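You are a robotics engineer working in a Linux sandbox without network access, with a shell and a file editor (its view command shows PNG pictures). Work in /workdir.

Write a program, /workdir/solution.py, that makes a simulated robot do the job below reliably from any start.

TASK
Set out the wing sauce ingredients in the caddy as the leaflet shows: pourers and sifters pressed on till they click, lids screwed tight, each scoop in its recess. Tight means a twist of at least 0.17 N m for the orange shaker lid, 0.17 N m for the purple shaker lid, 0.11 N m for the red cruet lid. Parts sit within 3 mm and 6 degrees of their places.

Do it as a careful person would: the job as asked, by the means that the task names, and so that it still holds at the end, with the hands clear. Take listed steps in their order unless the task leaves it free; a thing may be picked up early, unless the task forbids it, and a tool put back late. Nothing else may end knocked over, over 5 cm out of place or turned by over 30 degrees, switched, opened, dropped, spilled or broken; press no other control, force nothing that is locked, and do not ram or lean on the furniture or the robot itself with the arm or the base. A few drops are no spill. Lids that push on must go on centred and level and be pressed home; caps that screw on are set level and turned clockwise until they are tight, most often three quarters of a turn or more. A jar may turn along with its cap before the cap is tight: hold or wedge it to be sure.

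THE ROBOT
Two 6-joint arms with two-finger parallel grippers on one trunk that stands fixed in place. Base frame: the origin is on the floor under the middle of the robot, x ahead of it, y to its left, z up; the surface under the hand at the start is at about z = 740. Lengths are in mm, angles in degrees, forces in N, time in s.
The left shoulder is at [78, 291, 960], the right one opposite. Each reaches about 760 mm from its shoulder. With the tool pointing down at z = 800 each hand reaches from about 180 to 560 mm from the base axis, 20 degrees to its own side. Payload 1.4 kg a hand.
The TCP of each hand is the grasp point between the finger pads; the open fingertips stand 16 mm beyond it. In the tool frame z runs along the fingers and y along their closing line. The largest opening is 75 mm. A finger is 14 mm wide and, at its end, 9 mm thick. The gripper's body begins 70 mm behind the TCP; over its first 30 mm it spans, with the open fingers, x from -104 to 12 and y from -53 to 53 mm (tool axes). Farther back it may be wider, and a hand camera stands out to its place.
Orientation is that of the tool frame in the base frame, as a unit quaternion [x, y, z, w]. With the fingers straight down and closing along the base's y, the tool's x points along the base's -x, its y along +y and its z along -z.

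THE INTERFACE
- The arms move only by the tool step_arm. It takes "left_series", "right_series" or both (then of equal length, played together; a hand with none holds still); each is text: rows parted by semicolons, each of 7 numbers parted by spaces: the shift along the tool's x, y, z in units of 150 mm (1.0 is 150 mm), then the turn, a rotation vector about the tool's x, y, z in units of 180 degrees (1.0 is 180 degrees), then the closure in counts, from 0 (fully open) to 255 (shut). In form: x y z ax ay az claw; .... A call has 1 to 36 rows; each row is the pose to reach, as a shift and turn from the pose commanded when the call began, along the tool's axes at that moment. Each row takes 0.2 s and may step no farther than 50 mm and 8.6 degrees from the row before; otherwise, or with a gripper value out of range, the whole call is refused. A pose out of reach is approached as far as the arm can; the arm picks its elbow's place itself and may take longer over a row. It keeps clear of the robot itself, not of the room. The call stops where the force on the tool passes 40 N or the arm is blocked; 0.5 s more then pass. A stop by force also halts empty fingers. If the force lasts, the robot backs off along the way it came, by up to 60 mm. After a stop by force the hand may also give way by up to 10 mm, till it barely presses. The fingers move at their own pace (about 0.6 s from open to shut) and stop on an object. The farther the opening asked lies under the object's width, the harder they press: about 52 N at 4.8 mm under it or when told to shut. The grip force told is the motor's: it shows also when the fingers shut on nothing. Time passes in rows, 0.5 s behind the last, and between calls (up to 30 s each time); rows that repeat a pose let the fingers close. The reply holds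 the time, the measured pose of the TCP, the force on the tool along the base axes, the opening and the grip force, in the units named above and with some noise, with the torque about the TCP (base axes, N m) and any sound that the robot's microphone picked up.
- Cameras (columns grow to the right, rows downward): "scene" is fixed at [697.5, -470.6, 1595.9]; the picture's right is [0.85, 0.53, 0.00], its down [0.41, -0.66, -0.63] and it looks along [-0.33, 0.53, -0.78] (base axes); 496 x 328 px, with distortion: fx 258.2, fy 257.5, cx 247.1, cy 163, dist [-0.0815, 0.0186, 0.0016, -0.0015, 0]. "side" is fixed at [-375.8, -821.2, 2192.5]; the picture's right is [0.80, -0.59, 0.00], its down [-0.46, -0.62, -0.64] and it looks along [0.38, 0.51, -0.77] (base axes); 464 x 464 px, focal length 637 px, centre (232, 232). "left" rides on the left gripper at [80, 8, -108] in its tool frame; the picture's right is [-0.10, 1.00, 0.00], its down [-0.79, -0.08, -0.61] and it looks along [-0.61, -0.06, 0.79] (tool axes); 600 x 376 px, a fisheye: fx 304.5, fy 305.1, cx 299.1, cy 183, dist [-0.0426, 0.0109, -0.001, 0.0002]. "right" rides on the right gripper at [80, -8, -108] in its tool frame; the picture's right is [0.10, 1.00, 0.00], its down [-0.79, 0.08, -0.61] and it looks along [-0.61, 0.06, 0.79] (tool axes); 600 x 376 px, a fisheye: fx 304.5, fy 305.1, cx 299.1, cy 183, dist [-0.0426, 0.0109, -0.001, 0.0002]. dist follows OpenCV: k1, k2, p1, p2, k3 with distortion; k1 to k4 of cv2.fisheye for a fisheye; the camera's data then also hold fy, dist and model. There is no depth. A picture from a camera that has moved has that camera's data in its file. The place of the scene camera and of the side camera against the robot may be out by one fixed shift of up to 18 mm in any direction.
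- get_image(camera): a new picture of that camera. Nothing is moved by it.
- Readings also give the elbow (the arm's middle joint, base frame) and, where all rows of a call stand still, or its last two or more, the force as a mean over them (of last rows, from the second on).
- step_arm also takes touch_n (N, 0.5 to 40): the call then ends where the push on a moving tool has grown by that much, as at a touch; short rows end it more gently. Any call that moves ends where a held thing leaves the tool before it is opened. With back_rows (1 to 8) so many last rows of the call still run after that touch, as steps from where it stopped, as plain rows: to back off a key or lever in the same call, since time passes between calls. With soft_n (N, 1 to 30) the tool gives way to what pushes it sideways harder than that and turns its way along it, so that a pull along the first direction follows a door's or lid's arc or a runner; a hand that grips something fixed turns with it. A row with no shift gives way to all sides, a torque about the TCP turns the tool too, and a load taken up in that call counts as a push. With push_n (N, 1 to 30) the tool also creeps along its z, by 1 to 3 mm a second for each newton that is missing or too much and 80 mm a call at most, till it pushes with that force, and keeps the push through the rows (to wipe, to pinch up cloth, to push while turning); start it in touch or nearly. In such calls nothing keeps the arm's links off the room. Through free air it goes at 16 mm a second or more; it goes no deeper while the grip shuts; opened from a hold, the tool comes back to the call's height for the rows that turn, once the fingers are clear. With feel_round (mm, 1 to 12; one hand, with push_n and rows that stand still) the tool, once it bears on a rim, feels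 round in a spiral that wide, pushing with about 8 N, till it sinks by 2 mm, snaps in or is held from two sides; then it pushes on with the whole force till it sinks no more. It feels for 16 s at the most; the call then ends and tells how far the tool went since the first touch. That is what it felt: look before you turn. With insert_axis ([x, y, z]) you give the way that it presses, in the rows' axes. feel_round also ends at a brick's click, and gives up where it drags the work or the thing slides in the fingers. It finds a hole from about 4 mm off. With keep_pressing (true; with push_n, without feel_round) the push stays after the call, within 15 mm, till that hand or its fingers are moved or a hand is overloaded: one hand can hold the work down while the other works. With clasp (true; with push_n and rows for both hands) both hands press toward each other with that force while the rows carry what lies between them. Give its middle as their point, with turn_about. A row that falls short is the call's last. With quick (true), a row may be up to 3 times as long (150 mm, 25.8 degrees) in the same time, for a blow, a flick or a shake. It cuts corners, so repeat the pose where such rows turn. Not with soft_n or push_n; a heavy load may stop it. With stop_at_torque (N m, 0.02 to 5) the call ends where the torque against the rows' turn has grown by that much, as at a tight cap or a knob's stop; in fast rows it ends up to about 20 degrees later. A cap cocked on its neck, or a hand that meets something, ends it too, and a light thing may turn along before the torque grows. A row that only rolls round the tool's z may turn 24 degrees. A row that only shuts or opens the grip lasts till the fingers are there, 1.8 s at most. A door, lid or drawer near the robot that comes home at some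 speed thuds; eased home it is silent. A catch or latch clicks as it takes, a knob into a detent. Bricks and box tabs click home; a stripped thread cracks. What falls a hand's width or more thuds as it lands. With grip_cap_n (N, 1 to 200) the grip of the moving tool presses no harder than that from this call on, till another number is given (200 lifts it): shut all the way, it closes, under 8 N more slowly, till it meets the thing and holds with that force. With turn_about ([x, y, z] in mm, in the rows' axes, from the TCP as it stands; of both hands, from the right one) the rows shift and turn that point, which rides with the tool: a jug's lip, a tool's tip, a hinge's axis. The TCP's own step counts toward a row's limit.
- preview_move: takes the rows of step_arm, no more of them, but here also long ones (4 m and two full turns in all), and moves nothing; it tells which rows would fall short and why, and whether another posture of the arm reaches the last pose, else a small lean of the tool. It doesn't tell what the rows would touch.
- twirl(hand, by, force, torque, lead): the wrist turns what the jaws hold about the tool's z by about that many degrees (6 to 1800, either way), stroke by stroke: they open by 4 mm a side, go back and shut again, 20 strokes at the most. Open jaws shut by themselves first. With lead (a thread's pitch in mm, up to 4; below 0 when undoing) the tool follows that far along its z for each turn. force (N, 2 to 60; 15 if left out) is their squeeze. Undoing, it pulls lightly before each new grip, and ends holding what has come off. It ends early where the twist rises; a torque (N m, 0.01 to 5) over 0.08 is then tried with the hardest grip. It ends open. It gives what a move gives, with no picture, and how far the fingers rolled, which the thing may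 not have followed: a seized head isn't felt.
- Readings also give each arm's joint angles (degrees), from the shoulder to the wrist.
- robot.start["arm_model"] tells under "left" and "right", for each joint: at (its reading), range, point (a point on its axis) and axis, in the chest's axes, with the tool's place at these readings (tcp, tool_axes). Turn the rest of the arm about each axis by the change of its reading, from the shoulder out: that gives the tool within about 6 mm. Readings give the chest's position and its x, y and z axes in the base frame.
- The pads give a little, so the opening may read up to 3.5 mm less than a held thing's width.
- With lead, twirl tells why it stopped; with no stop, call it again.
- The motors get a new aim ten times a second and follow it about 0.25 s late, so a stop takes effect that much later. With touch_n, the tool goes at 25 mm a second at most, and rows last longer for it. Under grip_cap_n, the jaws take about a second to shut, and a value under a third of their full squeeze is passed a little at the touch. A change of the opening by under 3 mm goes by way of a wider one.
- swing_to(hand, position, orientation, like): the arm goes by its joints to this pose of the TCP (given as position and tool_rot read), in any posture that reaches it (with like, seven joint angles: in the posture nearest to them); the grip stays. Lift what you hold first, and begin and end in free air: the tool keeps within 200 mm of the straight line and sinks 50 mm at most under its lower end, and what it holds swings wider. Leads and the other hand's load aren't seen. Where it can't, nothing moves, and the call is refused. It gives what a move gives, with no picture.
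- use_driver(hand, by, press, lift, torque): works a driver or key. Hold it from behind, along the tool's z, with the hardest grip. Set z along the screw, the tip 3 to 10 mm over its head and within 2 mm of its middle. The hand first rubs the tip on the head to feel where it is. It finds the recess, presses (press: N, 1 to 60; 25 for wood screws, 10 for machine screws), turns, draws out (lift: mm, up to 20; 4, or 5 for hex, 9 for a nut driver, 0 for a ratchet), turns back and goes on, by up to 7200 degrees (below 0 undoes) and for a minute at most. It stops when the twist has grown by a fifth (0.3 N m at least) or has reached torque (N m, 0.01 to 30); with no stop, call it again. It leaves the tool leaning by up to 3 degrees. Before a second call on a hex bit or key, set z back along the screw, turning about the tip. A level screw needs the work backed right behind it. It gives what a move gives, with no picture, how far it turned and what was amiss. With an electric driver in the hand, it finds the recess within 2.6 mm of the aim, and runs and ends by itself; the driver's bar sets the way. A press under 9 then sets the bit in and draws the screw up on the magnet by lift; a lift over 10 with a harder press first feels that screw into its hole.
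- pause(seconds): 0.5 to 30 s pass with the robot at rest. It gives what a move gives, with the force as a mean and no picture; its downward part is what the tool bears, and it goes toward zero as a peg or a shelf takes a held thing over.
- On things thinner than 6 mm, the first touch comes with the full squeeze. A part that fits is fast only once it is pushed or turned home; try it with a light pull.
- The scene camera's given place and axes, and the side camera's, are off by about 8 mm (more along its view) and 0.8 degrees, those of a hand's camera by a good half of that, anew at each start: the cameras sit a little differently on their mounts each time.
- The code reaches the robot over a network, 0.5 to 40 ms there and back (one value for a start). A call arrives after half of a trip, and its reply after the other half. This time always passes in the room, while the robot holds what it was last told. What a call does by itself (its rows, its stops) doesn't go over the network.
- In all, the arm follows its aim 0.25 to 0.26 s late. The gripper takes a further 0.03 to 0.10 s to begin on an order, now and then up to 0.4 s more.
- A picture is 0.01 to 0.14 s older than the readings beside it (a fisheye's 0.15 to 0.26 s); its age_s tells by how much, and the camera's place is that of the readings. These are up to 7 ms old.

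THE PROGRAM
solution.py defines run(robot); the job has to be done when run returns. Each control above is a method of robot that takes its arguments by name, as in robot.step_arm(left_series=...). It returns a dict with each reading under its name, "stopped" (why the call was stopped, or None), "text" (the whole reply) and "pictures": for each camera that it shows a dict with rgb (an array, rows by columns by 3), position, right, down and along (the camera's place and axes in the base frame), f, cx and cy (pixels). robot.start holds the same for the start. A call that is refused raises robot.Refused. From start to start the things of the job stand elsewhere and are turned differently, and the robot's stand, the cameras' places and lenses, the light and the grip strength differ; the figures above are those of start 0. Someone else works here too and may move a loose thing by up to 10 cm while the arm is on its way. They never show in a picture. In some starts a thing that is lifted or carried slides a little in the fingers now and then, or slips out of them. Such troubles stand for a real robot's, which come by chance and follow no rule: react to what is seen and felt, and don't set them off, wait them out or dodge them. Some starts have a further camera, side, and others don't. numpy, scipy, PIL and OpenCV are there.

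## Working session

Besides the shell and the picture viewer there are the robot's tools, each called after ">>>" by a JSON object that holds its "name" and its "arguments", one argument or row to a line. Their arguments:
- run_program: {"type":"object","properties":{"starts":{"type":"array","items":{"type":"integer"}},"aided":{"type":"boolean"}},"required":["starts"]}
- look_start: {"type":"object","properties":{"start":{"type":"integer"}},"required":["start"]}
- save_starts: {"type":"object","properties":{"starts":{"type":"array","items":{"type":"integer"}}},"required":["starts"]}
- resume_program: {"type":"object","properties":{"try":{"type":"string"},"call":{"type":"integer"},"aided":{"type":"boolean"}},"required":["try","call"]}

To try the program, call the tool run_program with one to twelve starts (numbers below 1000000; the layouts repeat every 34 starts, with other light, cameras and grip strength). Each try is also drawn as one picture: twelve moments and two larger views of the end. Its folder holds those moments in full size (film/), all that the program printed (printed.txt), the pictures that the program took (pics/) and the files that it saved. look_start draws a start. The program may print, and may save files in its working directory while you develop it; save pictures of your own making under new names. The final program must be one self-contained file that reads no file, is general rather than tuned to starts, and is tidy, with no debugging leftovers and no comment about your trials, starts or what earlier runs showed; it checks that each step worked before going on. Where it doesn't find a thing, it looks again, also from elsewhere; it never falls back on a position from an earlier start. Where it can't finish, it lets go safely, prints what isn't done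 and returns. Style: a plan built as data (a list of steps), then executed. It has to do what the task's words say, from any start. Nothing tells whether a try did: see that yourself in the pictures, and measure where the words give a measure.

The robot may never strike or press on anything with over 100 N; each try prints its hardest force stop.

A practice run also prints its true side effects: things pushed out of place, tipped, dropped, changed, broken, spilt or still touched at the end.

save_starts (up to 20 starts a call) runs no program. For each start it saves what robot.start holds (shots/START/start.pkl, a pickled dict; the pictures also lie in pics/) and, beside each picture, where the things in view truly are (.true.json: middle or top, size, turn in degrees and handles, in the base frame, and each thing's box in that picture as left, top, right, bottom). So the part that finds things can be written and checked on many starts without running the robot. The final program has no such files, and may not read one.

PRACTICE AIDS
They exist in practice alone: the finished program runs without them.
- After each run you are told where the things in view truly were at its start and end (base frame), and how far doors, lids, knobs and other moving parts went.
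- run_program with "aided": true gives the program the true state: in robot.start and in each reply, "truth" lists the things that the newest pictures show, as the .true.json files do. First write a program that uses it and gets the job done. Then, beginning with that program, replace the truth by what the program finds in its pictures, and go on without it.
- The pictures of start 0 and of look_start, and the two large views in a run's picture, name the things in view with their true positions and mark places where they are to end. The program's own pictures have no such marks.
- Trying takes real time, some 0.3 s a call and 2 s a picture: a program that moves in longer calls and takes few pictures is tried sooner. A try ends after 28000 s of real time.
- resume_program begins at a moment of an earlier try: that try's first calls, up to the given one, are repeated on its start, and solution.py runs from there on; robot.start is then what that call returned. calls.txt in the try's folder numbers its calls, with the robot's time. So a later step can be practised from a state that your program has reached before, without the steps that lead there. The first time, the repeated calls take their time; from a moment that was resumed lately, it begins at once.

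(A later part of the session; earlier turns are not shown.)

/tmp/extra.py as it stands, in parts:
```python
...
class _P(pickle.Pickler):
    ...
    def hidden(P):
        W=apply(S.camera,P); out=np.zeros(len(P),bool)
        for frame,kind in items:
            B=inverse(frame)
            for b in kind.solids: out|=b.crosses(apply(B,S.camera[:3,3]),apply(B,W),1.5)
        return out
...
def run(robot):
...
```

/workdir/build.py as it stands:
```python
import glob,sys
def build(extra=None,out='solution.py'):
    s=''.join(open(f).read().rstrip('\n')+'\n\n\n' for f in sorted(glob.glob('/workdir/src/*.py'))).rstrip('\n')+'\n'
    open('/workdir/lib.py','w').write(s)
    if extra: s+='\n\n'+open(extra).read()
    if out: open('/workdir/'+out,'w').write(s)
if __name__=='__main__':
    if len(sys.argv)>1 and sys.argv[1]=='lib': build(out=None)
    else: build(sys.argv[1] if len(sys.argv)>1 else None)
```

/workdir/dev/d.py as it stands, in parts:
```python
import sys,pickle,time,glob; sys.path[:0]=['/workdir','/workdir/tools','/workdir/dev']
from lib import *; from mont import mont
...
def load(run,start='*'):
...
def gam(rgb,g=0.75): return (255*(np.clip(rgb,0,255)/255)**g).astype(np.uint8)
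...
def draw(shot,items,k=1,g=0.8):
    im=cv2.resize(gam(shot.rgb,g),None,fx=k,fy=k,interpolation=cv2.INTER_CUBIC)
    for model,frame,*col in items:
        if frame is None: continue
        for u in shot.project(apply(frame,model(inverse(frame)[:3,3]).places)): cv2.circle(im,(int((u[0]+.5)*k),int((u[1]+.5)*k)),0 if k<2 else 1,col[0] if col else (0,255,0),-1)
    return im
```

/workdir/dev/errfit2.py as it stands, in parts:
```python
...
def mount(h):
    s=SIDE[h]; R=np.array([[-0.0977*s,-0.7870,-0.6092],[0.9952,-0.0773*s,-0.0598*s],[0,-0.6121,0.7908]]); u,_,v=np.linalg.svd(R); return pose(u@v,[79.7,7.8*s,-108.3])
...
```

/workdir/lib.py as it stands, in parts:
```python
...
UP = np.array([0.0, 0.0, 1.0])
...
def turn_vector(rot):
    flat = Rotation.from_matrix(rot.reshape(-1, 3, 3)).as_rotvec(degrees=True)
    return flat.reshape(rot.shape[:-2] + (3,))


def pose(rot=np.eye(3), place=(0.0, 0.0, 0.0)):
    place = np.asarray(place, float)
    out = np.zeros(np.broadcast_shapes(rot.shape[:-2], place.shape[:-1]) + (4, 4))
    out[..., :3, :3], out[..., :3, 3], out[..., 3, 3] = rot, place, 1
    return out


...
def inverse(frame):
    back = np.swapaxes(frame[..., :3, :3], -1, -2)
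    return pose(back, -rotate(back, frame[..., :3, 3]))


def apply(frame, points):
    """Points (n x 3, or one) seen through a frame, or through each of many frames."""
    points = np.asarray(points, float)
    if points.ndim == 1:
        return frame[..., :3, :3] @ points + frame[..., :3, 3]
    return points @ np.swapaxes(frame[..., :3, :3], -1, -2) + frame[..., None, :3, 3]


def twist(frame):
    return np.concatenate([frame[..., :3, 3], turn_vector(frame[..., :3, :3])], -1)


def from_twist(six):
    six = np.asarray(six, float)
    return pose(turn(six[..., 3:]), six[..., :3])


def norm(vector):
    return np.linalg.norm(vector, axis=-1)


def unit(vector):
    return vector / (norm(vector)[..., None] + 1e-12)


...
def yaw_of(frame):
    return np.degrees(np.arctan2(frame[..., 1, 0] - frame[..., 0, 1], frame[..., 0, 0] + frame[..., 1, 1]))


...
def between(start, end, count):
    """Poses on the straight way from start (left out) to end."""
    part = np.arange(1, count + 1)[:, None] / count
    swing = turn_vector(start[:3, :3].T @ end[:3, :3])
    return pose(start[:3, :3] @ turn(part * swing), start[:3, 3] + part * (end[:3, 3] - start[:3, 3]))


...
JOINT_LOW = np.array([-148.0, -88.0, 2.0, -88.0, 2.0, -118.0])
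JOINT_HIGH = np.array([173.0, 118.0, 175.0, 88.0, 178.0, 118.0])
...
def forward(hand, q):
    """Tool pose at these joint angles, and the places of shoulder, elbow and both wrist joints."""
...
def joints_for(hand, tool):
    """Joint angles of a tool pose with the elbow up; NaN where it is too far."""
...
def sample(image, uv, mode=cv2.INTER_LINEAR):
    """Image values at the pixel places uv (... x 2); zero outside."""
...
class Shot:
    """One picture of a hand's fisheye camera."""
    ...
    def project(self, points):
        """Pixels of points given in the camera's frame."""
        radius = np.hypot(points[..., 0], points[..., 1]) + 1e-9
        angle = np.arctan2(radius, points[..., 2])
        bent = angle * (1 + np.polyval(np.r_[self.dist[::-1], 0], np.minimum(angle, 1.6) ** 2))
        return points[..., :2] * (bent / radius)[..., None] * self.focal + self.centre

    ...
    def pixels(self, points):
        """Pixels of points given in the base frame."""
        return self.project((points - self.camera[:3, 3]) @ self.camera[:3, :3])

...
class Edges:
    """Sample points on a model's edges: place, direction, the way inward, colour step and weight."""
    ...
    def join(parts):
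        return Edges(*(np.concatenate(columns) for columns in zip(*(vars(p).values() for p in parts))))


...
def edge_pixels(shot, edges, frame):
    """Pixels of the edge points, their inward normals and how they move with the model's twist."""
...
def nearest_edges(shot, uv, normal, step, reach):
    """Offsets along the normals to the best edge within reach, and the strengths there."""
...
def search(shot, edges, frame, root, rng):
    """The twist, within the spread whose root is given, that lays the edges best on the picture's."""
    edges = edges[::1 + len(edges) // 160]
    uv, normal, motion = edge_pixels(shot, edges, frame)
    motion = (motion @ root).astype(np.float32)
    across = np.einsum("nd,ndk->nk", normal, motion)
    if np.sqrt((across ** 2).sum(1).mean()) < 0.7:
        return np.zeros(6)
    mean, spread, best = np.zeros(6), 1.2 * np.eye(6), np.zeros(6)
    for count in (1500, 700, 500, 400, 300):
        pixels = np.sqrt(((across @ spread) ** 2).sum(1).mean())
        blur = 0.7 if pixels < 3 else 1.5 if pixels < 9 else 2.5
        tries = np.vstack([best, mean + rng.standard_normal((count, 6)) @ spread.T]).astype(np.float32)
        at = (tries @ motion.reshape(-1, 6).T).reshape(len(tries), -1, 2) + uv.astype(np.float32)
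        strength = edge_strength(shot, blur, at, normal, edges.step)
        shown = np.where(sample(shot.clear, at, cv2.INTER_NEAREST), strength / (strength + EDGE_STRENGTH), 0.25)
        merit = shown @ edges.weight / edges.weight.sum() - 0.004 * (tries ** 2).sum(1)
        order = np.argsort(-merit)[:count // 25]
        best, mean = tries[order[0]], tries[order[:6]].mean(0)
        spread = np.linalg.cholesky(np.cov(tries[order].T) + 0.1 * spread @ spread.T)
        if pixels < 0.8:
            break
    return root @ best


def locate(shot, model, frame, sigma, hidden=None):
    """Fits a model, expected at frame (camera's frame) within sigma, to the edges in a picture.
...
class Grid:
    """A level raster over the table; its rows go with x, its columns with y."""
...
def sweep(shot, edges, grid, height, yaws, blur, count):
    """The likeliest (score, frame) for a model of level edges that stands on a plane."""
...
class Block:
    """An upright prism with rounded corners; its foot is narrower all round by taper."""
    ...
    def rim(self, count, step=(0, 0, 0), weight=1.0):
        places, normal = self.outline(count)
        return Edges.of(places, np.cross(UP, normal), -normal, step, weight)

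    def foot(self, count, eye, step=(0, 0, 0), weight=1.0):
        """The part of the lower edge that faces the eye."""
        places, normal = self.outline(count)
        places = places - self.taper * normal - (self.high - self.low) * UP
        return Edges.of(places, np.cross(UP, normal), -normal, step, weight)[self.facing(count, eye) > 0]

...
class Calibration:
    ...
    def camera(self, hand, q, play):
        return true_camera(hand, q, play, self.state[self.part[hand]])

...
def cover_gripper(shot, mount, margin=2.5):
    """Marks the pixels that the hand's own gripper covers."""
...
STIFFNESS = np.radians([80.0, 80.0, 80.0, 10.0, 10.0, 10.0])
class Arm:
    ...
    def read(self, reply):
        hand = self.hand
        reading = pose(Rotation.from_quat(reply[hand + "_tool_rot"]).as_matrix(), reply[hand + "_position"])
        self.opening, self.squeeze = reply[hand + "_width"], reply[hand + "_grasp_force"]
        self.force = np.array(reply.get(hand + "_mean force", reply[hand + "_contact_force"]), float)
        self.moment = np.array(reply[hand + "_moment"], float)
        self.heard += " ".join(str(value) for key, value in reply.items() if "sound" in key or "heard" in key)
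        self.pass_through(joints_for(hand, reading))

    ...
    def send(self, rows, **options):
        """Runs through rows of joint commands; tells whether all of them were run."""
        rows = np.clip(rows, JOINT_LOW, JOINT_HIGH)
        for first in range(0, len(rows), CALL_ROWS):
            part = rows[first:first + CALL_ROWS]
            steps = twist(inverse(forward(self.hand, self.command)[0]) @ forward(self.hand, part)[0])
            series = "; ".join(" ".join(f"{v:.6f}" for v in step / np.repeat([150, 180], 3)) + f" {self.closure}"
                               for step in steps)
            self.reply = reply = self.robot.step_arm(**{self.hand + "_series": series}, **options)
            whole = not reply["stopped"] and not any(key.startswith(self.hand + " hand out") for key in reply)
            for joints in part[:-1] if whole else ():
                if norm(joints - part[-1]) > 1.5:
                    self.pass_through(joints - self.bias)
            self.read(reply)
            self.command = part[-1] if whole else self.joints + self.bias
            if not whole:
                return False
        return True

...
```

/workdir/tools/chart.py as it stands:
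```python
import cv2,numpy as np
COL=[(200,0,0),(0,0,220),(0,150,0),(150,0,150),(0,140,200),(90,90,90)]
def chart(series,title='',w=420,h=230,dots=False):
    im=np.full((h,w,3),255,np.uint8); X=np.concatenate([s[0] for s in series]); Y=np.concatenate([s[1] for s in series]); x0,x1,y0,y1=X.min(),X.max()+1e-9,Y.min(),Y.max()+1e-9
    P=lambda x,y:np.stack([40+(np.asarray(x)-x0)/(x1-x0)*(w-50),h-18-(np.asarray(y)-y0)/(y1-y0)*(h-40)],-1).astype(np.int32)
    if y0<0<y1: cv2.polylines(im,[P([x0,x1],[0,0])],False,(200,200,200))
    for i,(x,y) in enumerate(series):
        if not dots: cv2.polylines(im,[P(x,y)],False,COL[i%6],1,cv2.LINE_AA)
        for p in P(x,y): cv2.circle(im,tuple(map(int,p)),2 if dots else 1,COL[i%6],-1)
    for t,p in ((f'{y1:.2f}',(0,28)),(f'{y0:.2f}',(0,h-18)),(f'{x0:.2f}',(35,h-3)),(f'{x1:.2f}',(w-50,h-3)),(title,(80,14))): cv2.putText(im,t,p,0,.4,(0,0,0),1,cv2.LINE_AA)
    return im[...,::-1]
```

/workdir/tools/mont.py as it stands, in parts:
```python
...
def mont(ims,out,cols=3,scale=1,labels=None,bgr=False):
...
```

>>> {"name": "resume_program", "arguments": {
  "try": "016_start0",
  "call": 44,
  "aided": true
}}

```text
start 0: the program ran to its end; ended at 161 s after 131 calls; force stops 0; side effects: none; picture: runs/021_start0/film.png
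truly, at the start (base frame, mm): bamboo caddy middle [380.0, 159.0, 757.0], turned -91.0 degrees; soy cruet middle [434.0, 489.0, 805.0], turned -63.0 degrees; vinegar cruet middle [303.0, 439.0, 807.0], turned 92.0 degrees; ginger shaker middle [295.0, 616.0, 784.0], turned 0.0 degrees; garlic shaker middle [614.0, 501.0, 787.0], turned -62.0 degrees; maple cruet middle [528.0, 499.0, 808.0], turned 59.0 degrees; half tablespoon scoop middle [345.0, -57.0, 752.0], turned -99.0 degrees; half teaspoon scoop middle [402.0, -312.0, 748.0], turned -61.0 degrees; teaspoon scoop middle [264.0, -183.0, 752.0], turned -73.0 degrees; tablespoon scoop middle [220.0, -35.0, 750.0], turned -180.0 degrees; blue pourer middle [277.0, -313.0, 754.0], turned 118.0 degrees; beige pourer middle [528.0, -92.0, 758.0], turned 131.0 degrees; yellow sifter middle [528.0, -316.0, 745.0], turned -118.0 degrees; orange shaker lid middle [540.0, 106.0, 750.0], turned 82.0 degrees; white sifter middle [455.0, -72.0, 749.0], turned -90.0 degrees; purple shaker lid middle [620.0, -169.0, 750.0], turned -39.0 degrees
truly, at the end (base frame, mm): bamboo caddy middle [380.0, 159.0, 757.0], turned -91.0 degrees; soy cruet middle [434.0, 489.0, 805.0], turned -63.0 degrees; vinegar cruet middle [303.0, 439.0, 807.0], turned 92.0 degrees; garlic shaker middle [614.0, 501.0, 787.0], turned -62.0 degrees; maple cruet middle [528.0, 499.0, 808.0], turned 59.0 degrees; half tablespoon scoop middle [345.0, -57.0, 752.0], turned -99.0 degrees; half teaspoon scoop middle [402.0, -312.0, 748.0], turned -61.0 degrees; teaspoon scoop middle [264.0, -183.0, 752.0], turned -73.0 degrees; tablespoon scoop middle [220.0, -35.0, 750.0], turned -180.0 degrees; blue pourer middle [277.0, -313.0, 754.0], turned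 118.0 degrees; beige pourer middle [528.0, -92.0, 758.0], turned 131.0 degrees; yellow sifter middle [528.0, -316.0, 745.0], turned -118.0 degrees; orange shaker lid middle [540.0, 106.0, 750.0], turned 82.0 degrees; white sifter middle [455.0, -72.0, 749.0], turned -90.0 degrees; purple shaker lid middle [620.0, -169.0, 750.0], turned -39.0 degrees; red cruet lid middle [473.0, -241.0, 753.0], turned -124.0 degrees
0 7.543316248142226 [-0.   -0.   -0.07 -0.03 -0.03 -0.03 -0.03 -0.03 -0.07 -0.02  0.05  0.06  0.06  0.11  0.11  0.16  0.18  0.2   0.15  0.15  0.24  0.24  0.24  0.32  0.32  0.32  0.32  0.33  0.33  0.43  0.43
  0.43  0.43  0.43  0.59  0.56  0.65  0.66  0.69  0.69  0.72  0.84  0.82  0.78  0.78]
[0.9 0.9 1.7 1.7 1.7 1.7 1.8 1.8 1.7 1.8 1.8 1.8 1.8 2.  2.  2.3 2.  1.9 2.  2.  1.9 1.9 1.9 1.5 1.5 1.5 1.6 1.6 1.6 1.9 1.9 1.9 1.9 1.9 2.1 2.  2.4 2.4 2.4 2.4 2.6 2.3 2.4 2.5 2.4]
1 7.305419331418174 [0.07 0.07 0.07 0.13 0.24 0.22 0.36 0.35 0.33 0.46 0.39 0.42 0.52 0.53 0.53 0.59 0.59 0.61 0.72 0.72 0.71 0.9  0.92 0.9  0.9  1.   1.03 1.04 1.04 1.32 1.33 1.31 1.31 1.31 1.31 1.55 1.55
 1.55 1.54 1.55 1.6  1.67 1.65 2.02 1.99]
[0.4 0.9 0.9 0.6 1.2 1.3 1.3 2.  2.  1.6 2.1 1.8 0.5 1.9 1.9 0.7 1.3 1.4 1.3 1.8 1.3 0.9 1.6 1.4 1.4 0.9 1.2 1.7 1.7 1.4 2.  1.3 1.3 1.  1.  1.2 1.2 1.2 1.8 1.8 2.2 2.2 2.2 2.3 1.8]
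4 2.90271071625515 [-0.1   0.4   0.22  0.22  0.22  0.22  0.37  0.55  0.55  0.55  0.55  0.55  0.7   0.7   0.73  0.69  1.3   0.93  1.    1.36  1.29  1.29  1.29  1.44  1.33  1.33  1.33  1.55  1.36  1.89  1.78
  1.9   1.69  1.72  1.72  2.36  2.18  2.5   2.37  2.43]
[0.2 0.2 0.1 0.1 0.1 0.1 0.1 0.2 0.2 0.2 0.2 0.2 0.3 0.3 0.4 0.4 0.1 0.5 0.6 0.3 0.4 0.4 0.4 0.6 0.6 0.6 0.6 0.6 0.5 0.7 0.7 0.7 0.7 0.7 0.7 0.7 0.6 0.5 0.2 0.3]
```

```bash
cd /workdir
cat > /tmp/v.py <<'E'
import sys; sys.path.insert(0,'/workdir/dev')
from d import *
from chart import chart
def jac(h,q):
    tools = forward(h, q + np.vstack([np.zeros(6), 1e-3 * np.eye(6)]))[0]
    turns = np.radians(turn_vector(tools[1:, :3, :3] @ tools[0, :3, :3].T))
    return np.hstack([(tools[1:, :3, 3] - tools[0, :3, 3]) / 1000, turns]).T / np.radians(1e-3)
D=pickle.load(open('runs/019_start0/D.pkl','rb'))
E=np.array([d[1]-d[2] for d in D]); T=np.array([-jac('left',d[2]).T@np.r_[d[3],d[4]]/STIFFNESS for d in D])
for j in range(6): print(j,np.polyfit(E[:,j],T[:,j],1),np.std(E[:,j]),np.std(T[:,j]),np.std(E[:,j]-T[:,j]),np.corrcoef(E[:,j],T[:,j])[0,1])
L=pickle.load(open('runs/018_start0/log.pkl','rb'))['log']
def P(r,h): return pose(Rotation.from_quat(r[h+'_tool_rot']).as_matrix(),r[h+'_position'])
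h='right'
for first in (386-318,463-318):
  r=L[first-2][2]; cmd=P(r,h)
  for n,k,r,_ in L[first:first+5]:
    if n!='step_arm' or r['stopped']: break
    rows=np.array([x.split() for x in k[h+'_series'].split(';')],float)[:,:6]*np.repeat([150,180],3); cmd=cmd@from_twist(rows[-1]); q=joints_for(h,P(r,h))
    print(joints_for(h,cmd)-q,-jac(h,q).T@np.r_[r['right_mean force'],r['right_moment']]/STIFFNESS, twist(inverse(P(r,h))@cmd))
  print(r['text'][-600:])
E
python3 /tmp/v.py
```

```text
0 [0.16 0.  ] 0.14415915318813124 0.1759211829910822 0.2127783138732305 0.1272742128417076
1 [ 0.04 -0.06] 0.3551558066687518 0.21625672642932642 0.4036158440421696 0.06507968898777229
2 [ 0.1  -0.03] 0.3285696975707471 0.32531719930507785 0.43949523802824236 0.09651690034419567
3 [-0.15 -0.19] 0.3241886836781273 1.874572628093367 1.910472877144997 -0.025329111420330296
4 [ 0.28 -0.05] 0.2994954788955984 0.5051881101368989 0.5424097335600101 0.16756023905170525
5 [ 0.17 -0.  ] 0.24719368851363982 0.18507173017674178 0.27349539448783106 0.22466862911140506
[-0.01  1.97  0.8   2.65  0.1  -0.4 ] [ 0.07  2.05  1.34  3.29  0.07 -0.06] [29.22 -1.25 13.3   0.04  5.41 -0.07]
[ 0.07  4.    1.61  5.28  0.47 -0.35] [0.02 3.36 2.09 4.37 0.26 0.21] [58.9  -1.62 24.63  0.25 10.87  0.2 ]
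[-0.    5.29  3.8   6.54  0.32 -0.28] [-0.    5.36  3.13  5.14  0.66 -0.19] [87.06 -1.17 34.03 -0.04 15.61  0.5 ]
[ 0.09  7.27  4.58  9.23  0.64 -0.47] [ 0.06  7.21  4.47  9.32  0.73 -0.26] [116.05  -1.03  40.47   0.05  21.07   0.44]
[-0.04  8.79  6.09 11.03  0.71 -0.35] [-0.07  9.06  5.57 11.11  0.74 -0.21] [142.36  -0.76  45.45  -0.11  25.9    0.77]
int angles: [-59.9, 4.7, 0.0, 80.8, 87.6, 95.9, 1.0]
left_elbow: [82.7, 335.4, 1225.0]
right_position: [451.1, 102.9, 859.3]
right_tool_rot: [-0.39, 0.886, 0.114, 0.223]
right_contact_force: [1.0, 0.8, 23.6]
right_mean force: [0.21, 0.51, 23.22]
right_moment: [-0.01, -0.04, -0.02]
right_width: 0.2
right_grasp_force: 37.0
right_joint angles: [45.2, 53.7, 0.0, 55.9, 41.4, 87.3, -1.6]
right_elbow: [224.9, -136.0, 1118.1]
right joints allow a turn about the tool's z of: [120.0, -120.0]
chest position: [-0.4, -0.1, 960.1]
chest axes: [[1.0, 0.0, 0.0003], [0.0, 1.0, 0.0001], [-0.0003, -0.0001, 1.0]]
[ 0.01  2.36  0.84  5.08 -0.05 -0.04] [0.02 2.91 1.8  5.19 0.2  0.03] [50.24  0.19  8.09 -0.1   8.28  0.27]
[ 0.01  4.52  2.36  9.41  0.04 -0.14] [ 0.38  4.61  2.86  7.99 -0.39  0.02] [99.7   0.2  11.38 -0.11 16.28  0.47]
tion: [449.9, 224.7, 896.3]
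right_tool_rot: [-0.409, 0.796, 0.21, 0.393]
right_contact_force: [-1.1, -1.9, 2.4]
right_mean force: [-0.1, -0.69, 16.32]
right_moment: [-0.07, 0.07, 0.0]
right_width: 30.0
right_grasp_force: 51.9
right_joint angles: [52.9, 55.9, 0.0, 55.1, 16.2, 88.0, -0.5]
right_elbow: [203.2, -109.3, 1107.4]
right joints allow a turn about the tool's z of: [120.0, -120.0]
chest position: [-0.1, -0.0, 960.1]
chest axes: [[1.0, 0.0, 0.0], [0.0, 1.0, 0.0], [0.0, 0.0, 1.0]]
stops so far: 2
stopped in row 4 (right hand): the arm was blocked; the commanded pose is now the measured one
```

```bash
cd /workdir
cat > src/04_arm.py <<'E'
# ---------------------------------------------------------------------------- arms

CALL_ROWS = 36
STIFFNESS = np.radians([80.0, 80.0, 80.0, 10.0, 10.0, 10.0])
FRICTION = np.array([0.13, 0.28, 0.22, 0.16, 0.16, 0.16])
GRIP_POINT = np.array([0.0, 0.0, 9.0])


class Setback(Exception):
    """Something did not go as planned."""


class Arm:
    """Moves one arm. Poses are true ones: the calibration turns them into readings and back.

    The joints are soft springs, so the commands lead them by what friction, the load and any
    wanted push ask for.
    """

    def __init__(self, robot, hand, calibration):
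        self.robot, self.hand, self.calibration = robot, hand, calibration
        self.closure, self.weight, self.heard, self.stop = 0, 0.0, "", None
        self.play, self.joints = np.zeros(6), None
        self.read(robot.start)
        self.command = self.joints

    def read(self, reply):
        hand = self.hand
        reading = pose(Rotation.from_quat(reply[hand + "_tool_rot"]).as_matrix(), reply[hand + "_position"])
        self.opening = reply[hand + "_width"]
        self.force = np.array(reply.get(hand + "_mean force", reply[hand + "_contact_force"]), float)
        self.moment = np.array(reply[hand + "_moment"], float)
        self.heard += str(reply.get("heard", ""))
        self.pass_through(joints_for(hand, reading))

    def pass_through(self, joints):
        """Keeps track of the side of its play on which each gear lies."""
        if self.joints is not None:
            self.play = np.clip(self.play + (joints - self.joints) / 0.25, -1, 1)
        self.joints = joints

    @property
    def tool(self):
        return self.calibration.tool(self.hand, self.joints, self.play)

    @property
    def push(self):
        """How hard the tool, or what it holds, bears down."""
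        return self.force[2] + self.weight

    def joints_at(self, tools):
        """What the motors read when the tool is truly at these poses."""
        wanted = joints = joints_for(self.hand, tools)
        for _ in range(4):
            play = np.clip(self.play + (joints - self.joints) / 0.25, -1, 1)
            found = joints_for(self.hand, self.calibration.tool(self.hand, joints, play))
            joints = joints + np.nan_to_num(wanted - found)
        if np.isnan(joints).any():
            raise Setback("a pose is out of reach")
        return joints

    def lead(self, joints, push=0.0, torque=0.0):
        """The lead that carries the load, bears down by push and twists clockwise by torque."""
        tools = forward(self.hand, joints[..., None, :] + np.vstack([np.zeros(6), 1e-3 * np.eye(6)]))[0]
        heights = apply(tools, GRIP_POINT)[..., 2] / 1000
        turns = np.radians(yaw_of(tools[..., 1:, :, :] @ inverse(tools[..., :1, :, :])))
        work = (heights[..., 1:] - heights[..., :1]) * (self.weight - np.asarray(push)[..., None])
        return (work - turns * np.asarray(torque)[..., None]) / np.radians(1e-3) / STIFFNESS

    def send(self, rows, **options):
        """Runs through rows of joint commands; tells whether all of them were run."""
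        rows = np.clip(rows, JOINT_LOW, JOINT_HIGH)
        for first in range(0, len(rows), CALL_ROWS):
            part = rows[first:first + CALL_ROWS]
            steps = twist(inverse(forward(self.hand, self.command)[0]) @ forward(self.hand, part)[0])
            series = "; ".join(" ".join(f"{v:.6f}" for v in step / np.repeat([150, 180], 3)) + f" {self.closure}"
                               for step in steps)
            self.reply = reply = self.robot.step_arm(**{self.hand + "_series": series}, **options)
            short = [key for key in reply if key.startswith(self.hand + " hand out")]
            self.stop = reply["stopped"] or (short[0] if short else None)
            self.read(reply)
            self.command = part[-1]
            if self.stop:
                self.command = self.joints + (0 if "measured" in self.stop else self.lead(self.joints))
                return False
        return True

    def pace(self, rows, speed, start):
        """Rows along a way through the joints: at most speed mm a second, eased at both ends."""
        rows = np.vstack([start, rows])
        tools = forward(self.hand, rows)[0]
        steps = twist(inverse(tools[:-1]) @ tools[1:])
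        turning = min(7.0, 1.5 + speed / 25)
        lengths = np.max([norm(steps[:, :3]) / (0.2 * speed), norm(steps[:, 3:]) / turning,
                          np.abs(np.diff(rows, axis=0)).max(1) / 10], 0)
        way = np.r_[0, np.cumsum(lengths + 1e-6)]
        count = int(np.ceil(way[-1] + min(2, way[-1])))
        shares = np.minimum(np.minimum(np.arange(1, count + 1), np.arange(count, 0, -1)), 3)
        marks = way[-1] * np.cumsum(shares) / shares.sum()
        return np.stack([np.interp(marks, way, column) for column in rows.T], -1)

    def drive(self, way, speed, push=0.0, torque=0.0, rest=0, **options):
        """Takes the joints along a way; push and torque are reached during its first rows."""
        way = self.pace(way, speed, self.joints)
        rub, rubs = np.zeros(6), []
        for step in np.diff(np.vstack([self.joints, way]), axis=0):
            rub = np.clip(rub + step / 0.08, -1, 1)
            rubs.append(rub)
        leads, before = self.lead(way, push, torque), self.command - self.joints
        blend = np.minimum(np.arange(1, len(way) + 1) / min(len(way), 3), 1)[:, None]
        rows = np.vstack([self.command, way + before + blend * (leads - before) + FRICTION * rubs])
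        tools = forward(self.hand, rows)[0]
        strides = twist(inverse(tools[:-1]) @ tools[1:])
        counts = np.ceil(np.maximum(norm(strides[:, :3]) / 46, norm(strides[:, 3:]) / 8) + 1e-9).astype(int)
        rows = np.vstack([np.linspace(a, b, n + 1)[1:] for a, b, n in zip(rows, rows[1:], counts)] + [rows[-1]] * rest)
        play = self.play
        whole = self.send(rows, **options)
        if whole and len(way) > 8:
            for step in np.diff(way, axis=0):
                play = np.clip(play + step / 0.25, -1, 1)
            self.play = play
        return whole

    def move(self, tools, speed=200.0, **options):
        """Through free air; learns from where the arm came to rest."""
        way = self.joints_at(tools)
        if not self.drive(way, speed, rest=2, **options):
            raise Setback(self.stop)
        miss = self.joints - way[-1]
        off = forward(self.hand, self.joints)[0][:3, 3] - forward(self.hand, way[-1])[0][:3, 3]
        pressed = (self.force + self.weight * UP) @ unit(off)
        if abs(self.push) > 5 or (norm(off) > 6 and pressed > 4):
            raise Setback("the hand met something")
        self.command = self.command + np.clip(miss - 0.65 * np.clip(miss, -0.4, 0.4), -1.5, 1.5)

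    def slide(self, tool, speed=80.0, **options):
        self.move(between(self.tool, tool, 8), speed, **options)

    def bear(self, tool, push, speed=30.0, torque=0.0):
        """Toward a pose at which the tool is to bear on something."""
        return self.drive(self.joints_at(between(self.tool, tool, 4)), speed, push, torque, rest=3)

    def settle(self, tool, within=0.8, point=GRIP_POINT, tries=6):
        """Comes to a pose; what counts is how far a point of the tool's frame is off, sideways above all."""
        for _ in range(tries):
            if norm((apply(self.tool, point) - apply(tool, point)) * [1, 1, 0.6]) < within:
                break
            self.slide(tool, 50)

    def grip(self, width, rows=4):
        self.closure = int(np.clip(round(255 * (1 - width / 75)), 0, 255))
        self.send(np.tile(self.command, (rows, 1)))

    def come_to_rest(self):
        for _ in range(4):
            before = self.tool
            self.read(self.robot.pause(seconds=0.5))
            if norm(twist(inverse(before) @ self.tool)) < 1.0:
                break

    def look(self):
        self.come_to_rest()
        shot = Shot(self.robot.get_image(camera=self.hand)["pictures"][self.hand], self.hand, self.opening)
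        self.pass_through(shot.joints)
        shot.play = self.play
        shot.camera = self.calibration.camera(self.hand, shot.joints, shot.play)
        cover_gripper(shot, self.calibration.mount[self.hand])
        return shot
E
grep -n "position\|right\|down\|along" start0/pics/000_left.json | head; cat start0/pics/000_left.json | tr -d '\n ' | cut -c1-600; python3 - <<'E'
import pickle
L=pickle.load(open('/workdir/runs/017_start0/log.pkl','rb'))
for n,k,r,_ in L['log']:
    if n=='get_image': print({a:b for a,b in r['pictures']['left'].items() if a!='rgb'}); print(r.keys()); break
E
```

```text
1:{"position": [206.4, 179.5, 1119.3], "right": [0.1004, 0.9949, -0.0059], "down": [0.7876, -0.0758, 0.6116], "along": [0.6081, -0.0661, -0.7911], "f": 304.5, "cx": 299.1, "cy": 183.0, "fy": 305.1, "dist": [-0.0426, 0.0109, -0.001, 0.0002], "model": "fisheye", "age_s": 0.252}
{"position":[206.4,179.5,1119.3],"right":[0.1004,0.9949,-0.0059],"down":[0.7876,-0.0758,0.6116],"along":[0.6081,-0.0661,-0.7911],"f":304.5,"cx":299.1,"cy":183.0,"fy":305.1,"dist":[-0.0426,0.0109,-0.001,0.0002],"model":"fisheye","age_s":0.252}
{'position': array([239.2, 567.9, 984.5]), 'right': array([-0.744 ,  0.6682,  0.0075]), 'down': array([0.51  , 0.5606, 0.6524]), 'along': array([ 0.4317,  0.4891, -0.7578]), 'f': 304.5, 'cx': 299.1, 'cy': 183.0, 'fy': 305.1, 'dist': array([-0.0426,  0.0109, -0.001 ,  0.0002]), 'model': 'fisheye', 'age_s': 0.254}
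dict_keys(['stopped', 'text', 'taken', 'truth', 'pictures'])
```

```bash
cd /workdir && python3 build.py lib && cat > /tmp/v.py <<'E'
import sys; sys.path.insert(0,'/workdir/dev')
from d import *
shots,cal,F=load(15); V=[S for S in shots if S.tag=='survey']
mont([gam(S.rgb,.8) for S in V],'view/a.png',3)
E
python3 /tmp/v.py
```

```text
(no output)
```

View /workdir/view/a.png

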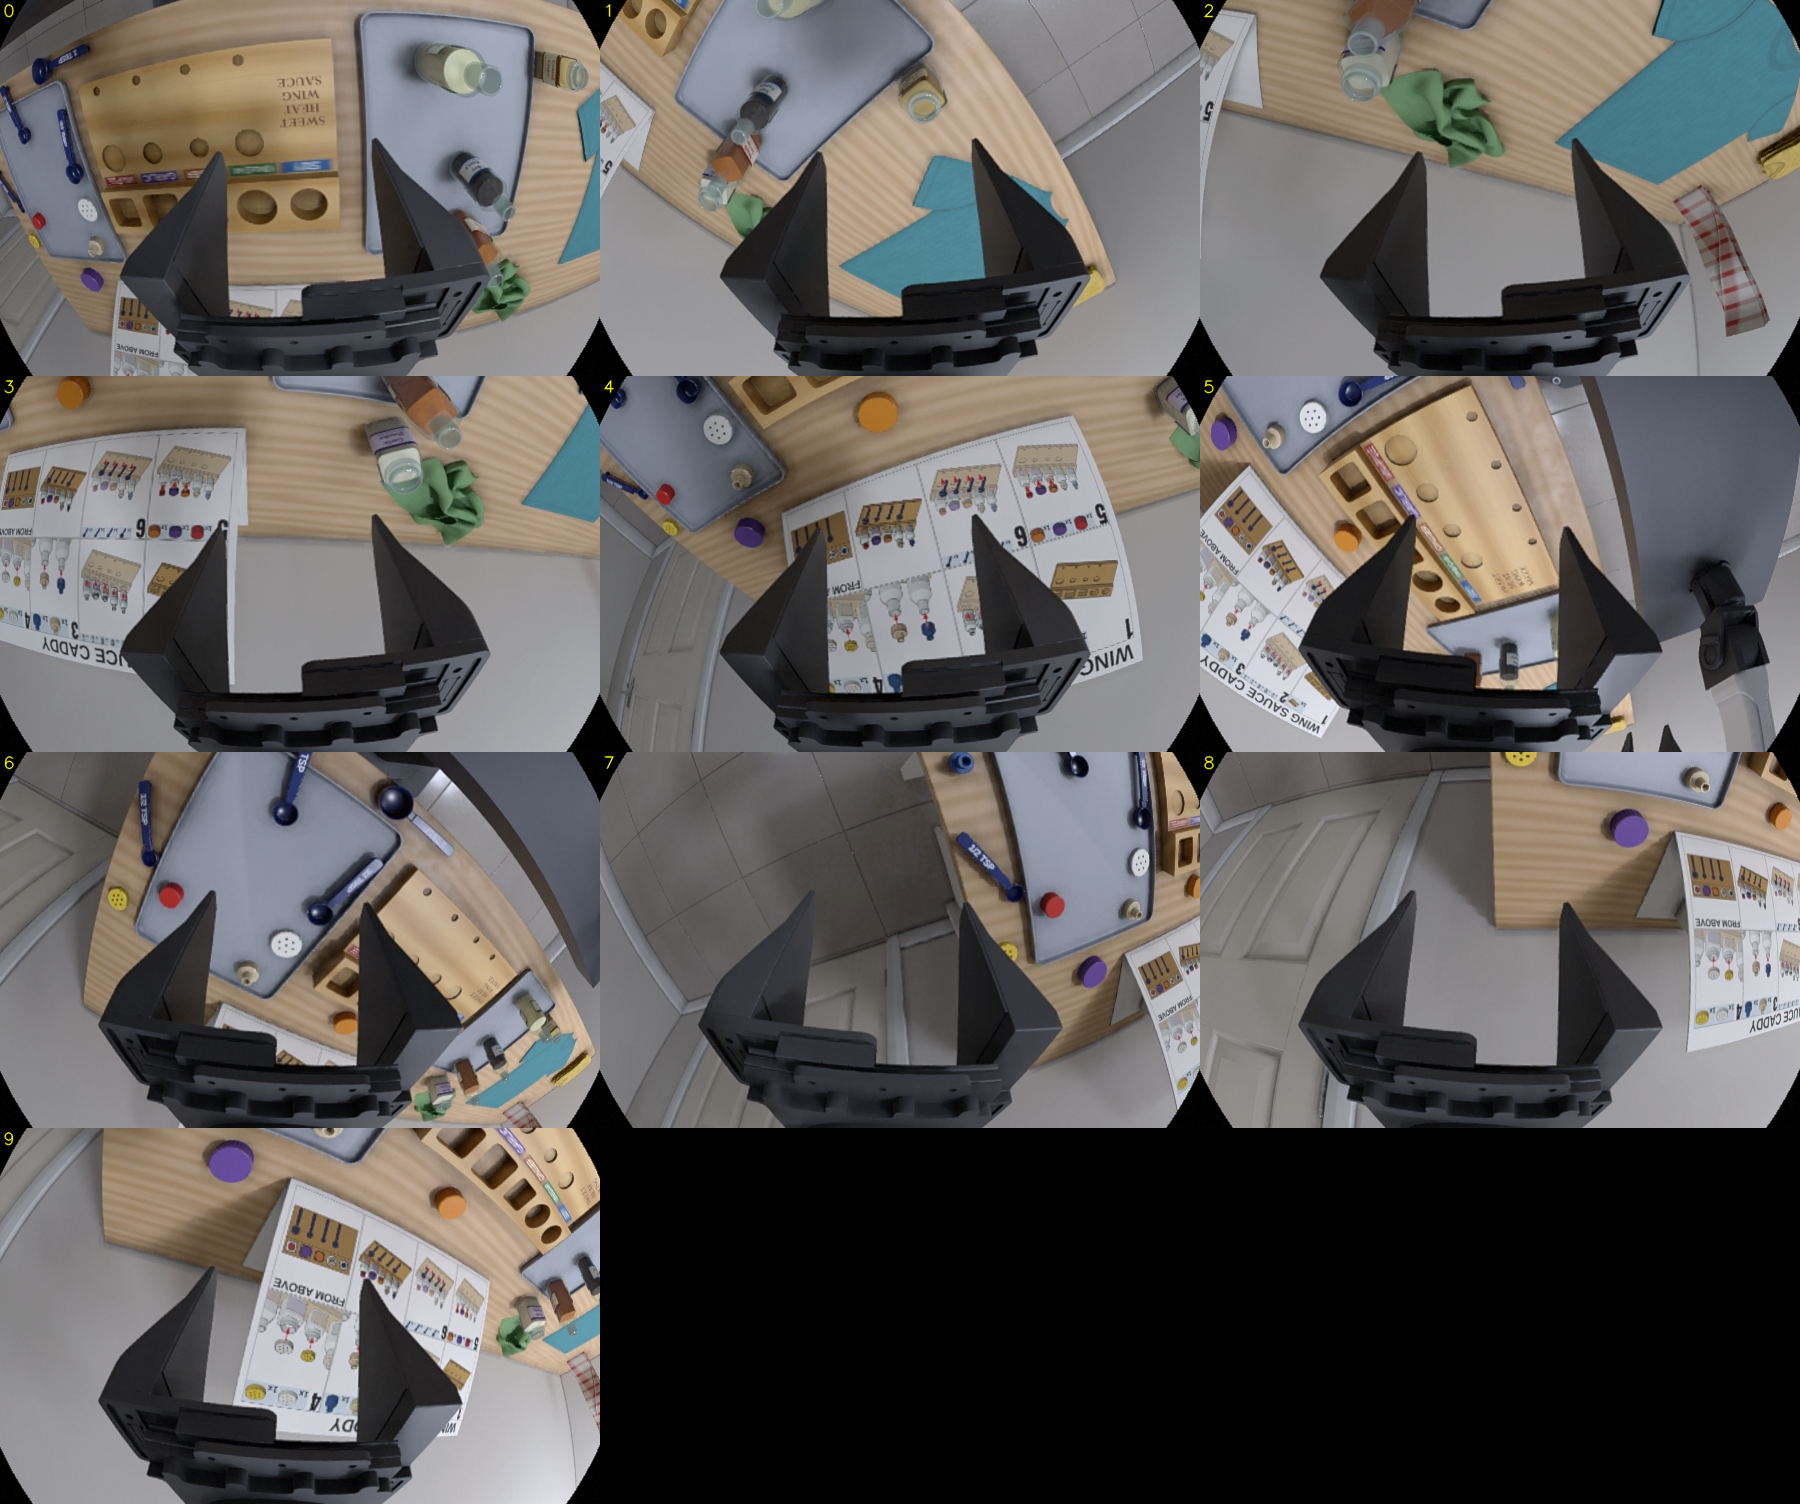

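```bash
cd /workdir && cat > dev/bundle.py <<'E'
from d import *
def bundle(groups,model,p,free,sig_pose,sig_view,iters=8,hidden=None,psig=3,verbose=True):
    """groups: list of [frame(world), [shots]]; shared params p; per-group pose (prior sig_pose), per-view error (sig_view)"""
    G0=[g[0].copy() for g in groups]; sig_pose=np.array(sig_pose,float); sig_view=np.array(sig_view,float); p0=dict(p); n=len(free); out=[]
    for it in range(iters):
        N=n+6*len(groups); H=np.zeros((N,N)); g=np.zeros(N); H[:n,:n]=np.eye(n)/psig**2; g[:n]=[(p0[k]-p[k])/psig**2 for k in free]; out=[]
        for gi,(W,V) in enumerate(groups):
            ix=np.r_[np.arange(n),n+6*gi+np.arange(6)]; H[ix[n:],ix[n:]]+=1/sig_pose**2; g[ix[n:]]-=twist(inverse(G0[gi])@W)/sig_pose**2
            for S in V:
                e0=inverse(S.camera)@W; hid=hidden(S) if hidden else None
                f=locate(S,lambda eye:model(p,eye),e0,np.hypot(sig_view,sig_pose*(.6 if it==0 else .2 if it==1 else 0)),hid); out.append((S,f))
                if f.support<0.35 or f.seen<0.25: continue
                eye=inverse(f.frame)[:3,3]; e=model(p,eye); uv,nrm,mot=edge_pixels(S,e,f.frame); o,st=nearest_edges(S,uv,nrm,e.step,3 if it<iters//2 else 2); J=[]
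                for k in free:
                    e2=model({**p,k:p[k]+1e-3},eye); J.append(((S.project(apply(f.frame,e2.places))-uv)*nrm).sum(1)/1e-3 if len(e2)==len(e) else 0*o)
                J=np.array(J).reshape(n,len(o)).T; J[np.abs(J)>20]=0; B=np.einsum('nd,ndk->nk',nrm,mot)
                w=2*e.weight*(st/(st+.06))**2/(1+(o/(1.5 if it<iters//2 else .7))**2)*(sample(S.clear,uv,0)>0)
                if hid: w=w*~hid(apply(f.frame,e.places))
                r=o+B@twist(inverse(e0)@f.frame); X=np.hstack([J,B]); A=np.linalg.inv(B.T@(B*w[:,None])+np.diag(1/sig_view**2)); XB=X.T@(B*w[:,None])
                H[np.ix_(ix,ix)]+=X.T@(X*w[:,None])-XB@A@XB.T; g[ix]+=X.T@(w*r)-XB@A@(B.T@(w*r))
        d=np.linalg.solve(H,g)
        for k,dv in zip(free,d): p[k]+=float(np.clip(dv,-3,3))
        for gi,grp in enumerate(groups): grp[0]=grp[0]@from_twist(d[n+6*gi:n+6*gi+6])
    sd=np.sqrt(np.diag(np.linalg.inv(H)))
    if verbose: print({k:f'{p[k]:.2f}±{s:.2f}' for k,s in zip(free,sd)},'sup',np.array([f.support for S,f in out]))
    return out
E
cat > /tmp/v.py <<'E'
import sys; sys.path.insert(0,'/workdir/dev')
from bundle import *
shots,cal,F=load(15); V=[S for S in shots if S.tag in('survey','cal')]
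def model(p,eye):
    o=Block(p['w'],p['d'],p['r'],0,p['h'],taper=p['t']); i=Block(p['w']-2*p['k'],p['d']-2*p['k'],p['r']-p['k'],0,p['h'])
    return Edges.join([o.rim(120),i.rim(100,weight=.6),o.foot(100,eye,weight=.6)])
p=dict(w=320,d=240,r=14,h=12,k=3,t=0.1)
e=Block(320,240,14,0,12).rim(160)
G=[]
for S,g in ((V[12],Grid(100,800,150,800,3)),(V[18],Grid(100,800,-500,150,3))):
    c=sweep(S,e,g,740,np.arange(0,180,2.),1.2,2); print([(round(s,2),twist(f)) for s,f in c]); W=c[0][1]
    G.append([W,[S for S in shots if (sample(S.clear,S.pixels(apply(W,e.places)),0)>0).mean()>.45][:22]])
out=bundle(G,model,p,list(p),[8,8,1.5,.3,.3,2],[2,2,1.5,.3,.3,.3]); print([twist(g[0]) for g in G])
out.sort(key=lambda x:-x[1].seen*x[1].support/norm(x[1].frame[:3,3]))
mont([draw(S,[(lambda eye:model(p,eye),f.frame)],1.5) for S,f in out[:4]],'view/a.png',2)
E
time python3 /tmp/v.py
```

```text
[(np.float64(0.6), array([397., 474., 740.,   0.,   0.,   0.])), (np.float64(0.41), array([430., 474., 740.,   0.,   0.,   0.]))]
[(np.float64(0.58), array([ 391., -158.,  740.,    0.,    0.,    0.])), (np.float64(0.39), array([ 433., -158.,  740.,    0.,    0.,    0.]))]
{'w': '318.33±0.37', 'd': '239.98±0.30', 'r': '16.43±0.31', 'h': '12.95±0.22', 'k': '0.00±0.04', 't': '2.14±0.16'} sup [0.72 0.68 0.8  0.78 0.86 0.72 0.81 0.92 0.88 0.77 0.83 0.65 0.87 0.93 0.79 0.78 0.78 0.8  0.75 0.79 0.76 0.65 0.78 0.74 0.78 0.79 0.79 0.81 0.65 0.66 0.6  0.96 0.84
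 0.66 0.65 0.93 0.83 0.75 0.77 0.72 0.87 0.76 0.92 0.86]
[array([395.78, 480.37, 738.78,   0.19,  -0.26,  -0.03]), array([ 395.27, -152.72,  738.13,   -0.5 ,   -0.12,   -0.11])]
real	0m24.248s
user	0m44.555s
sys	0m1.219s
```

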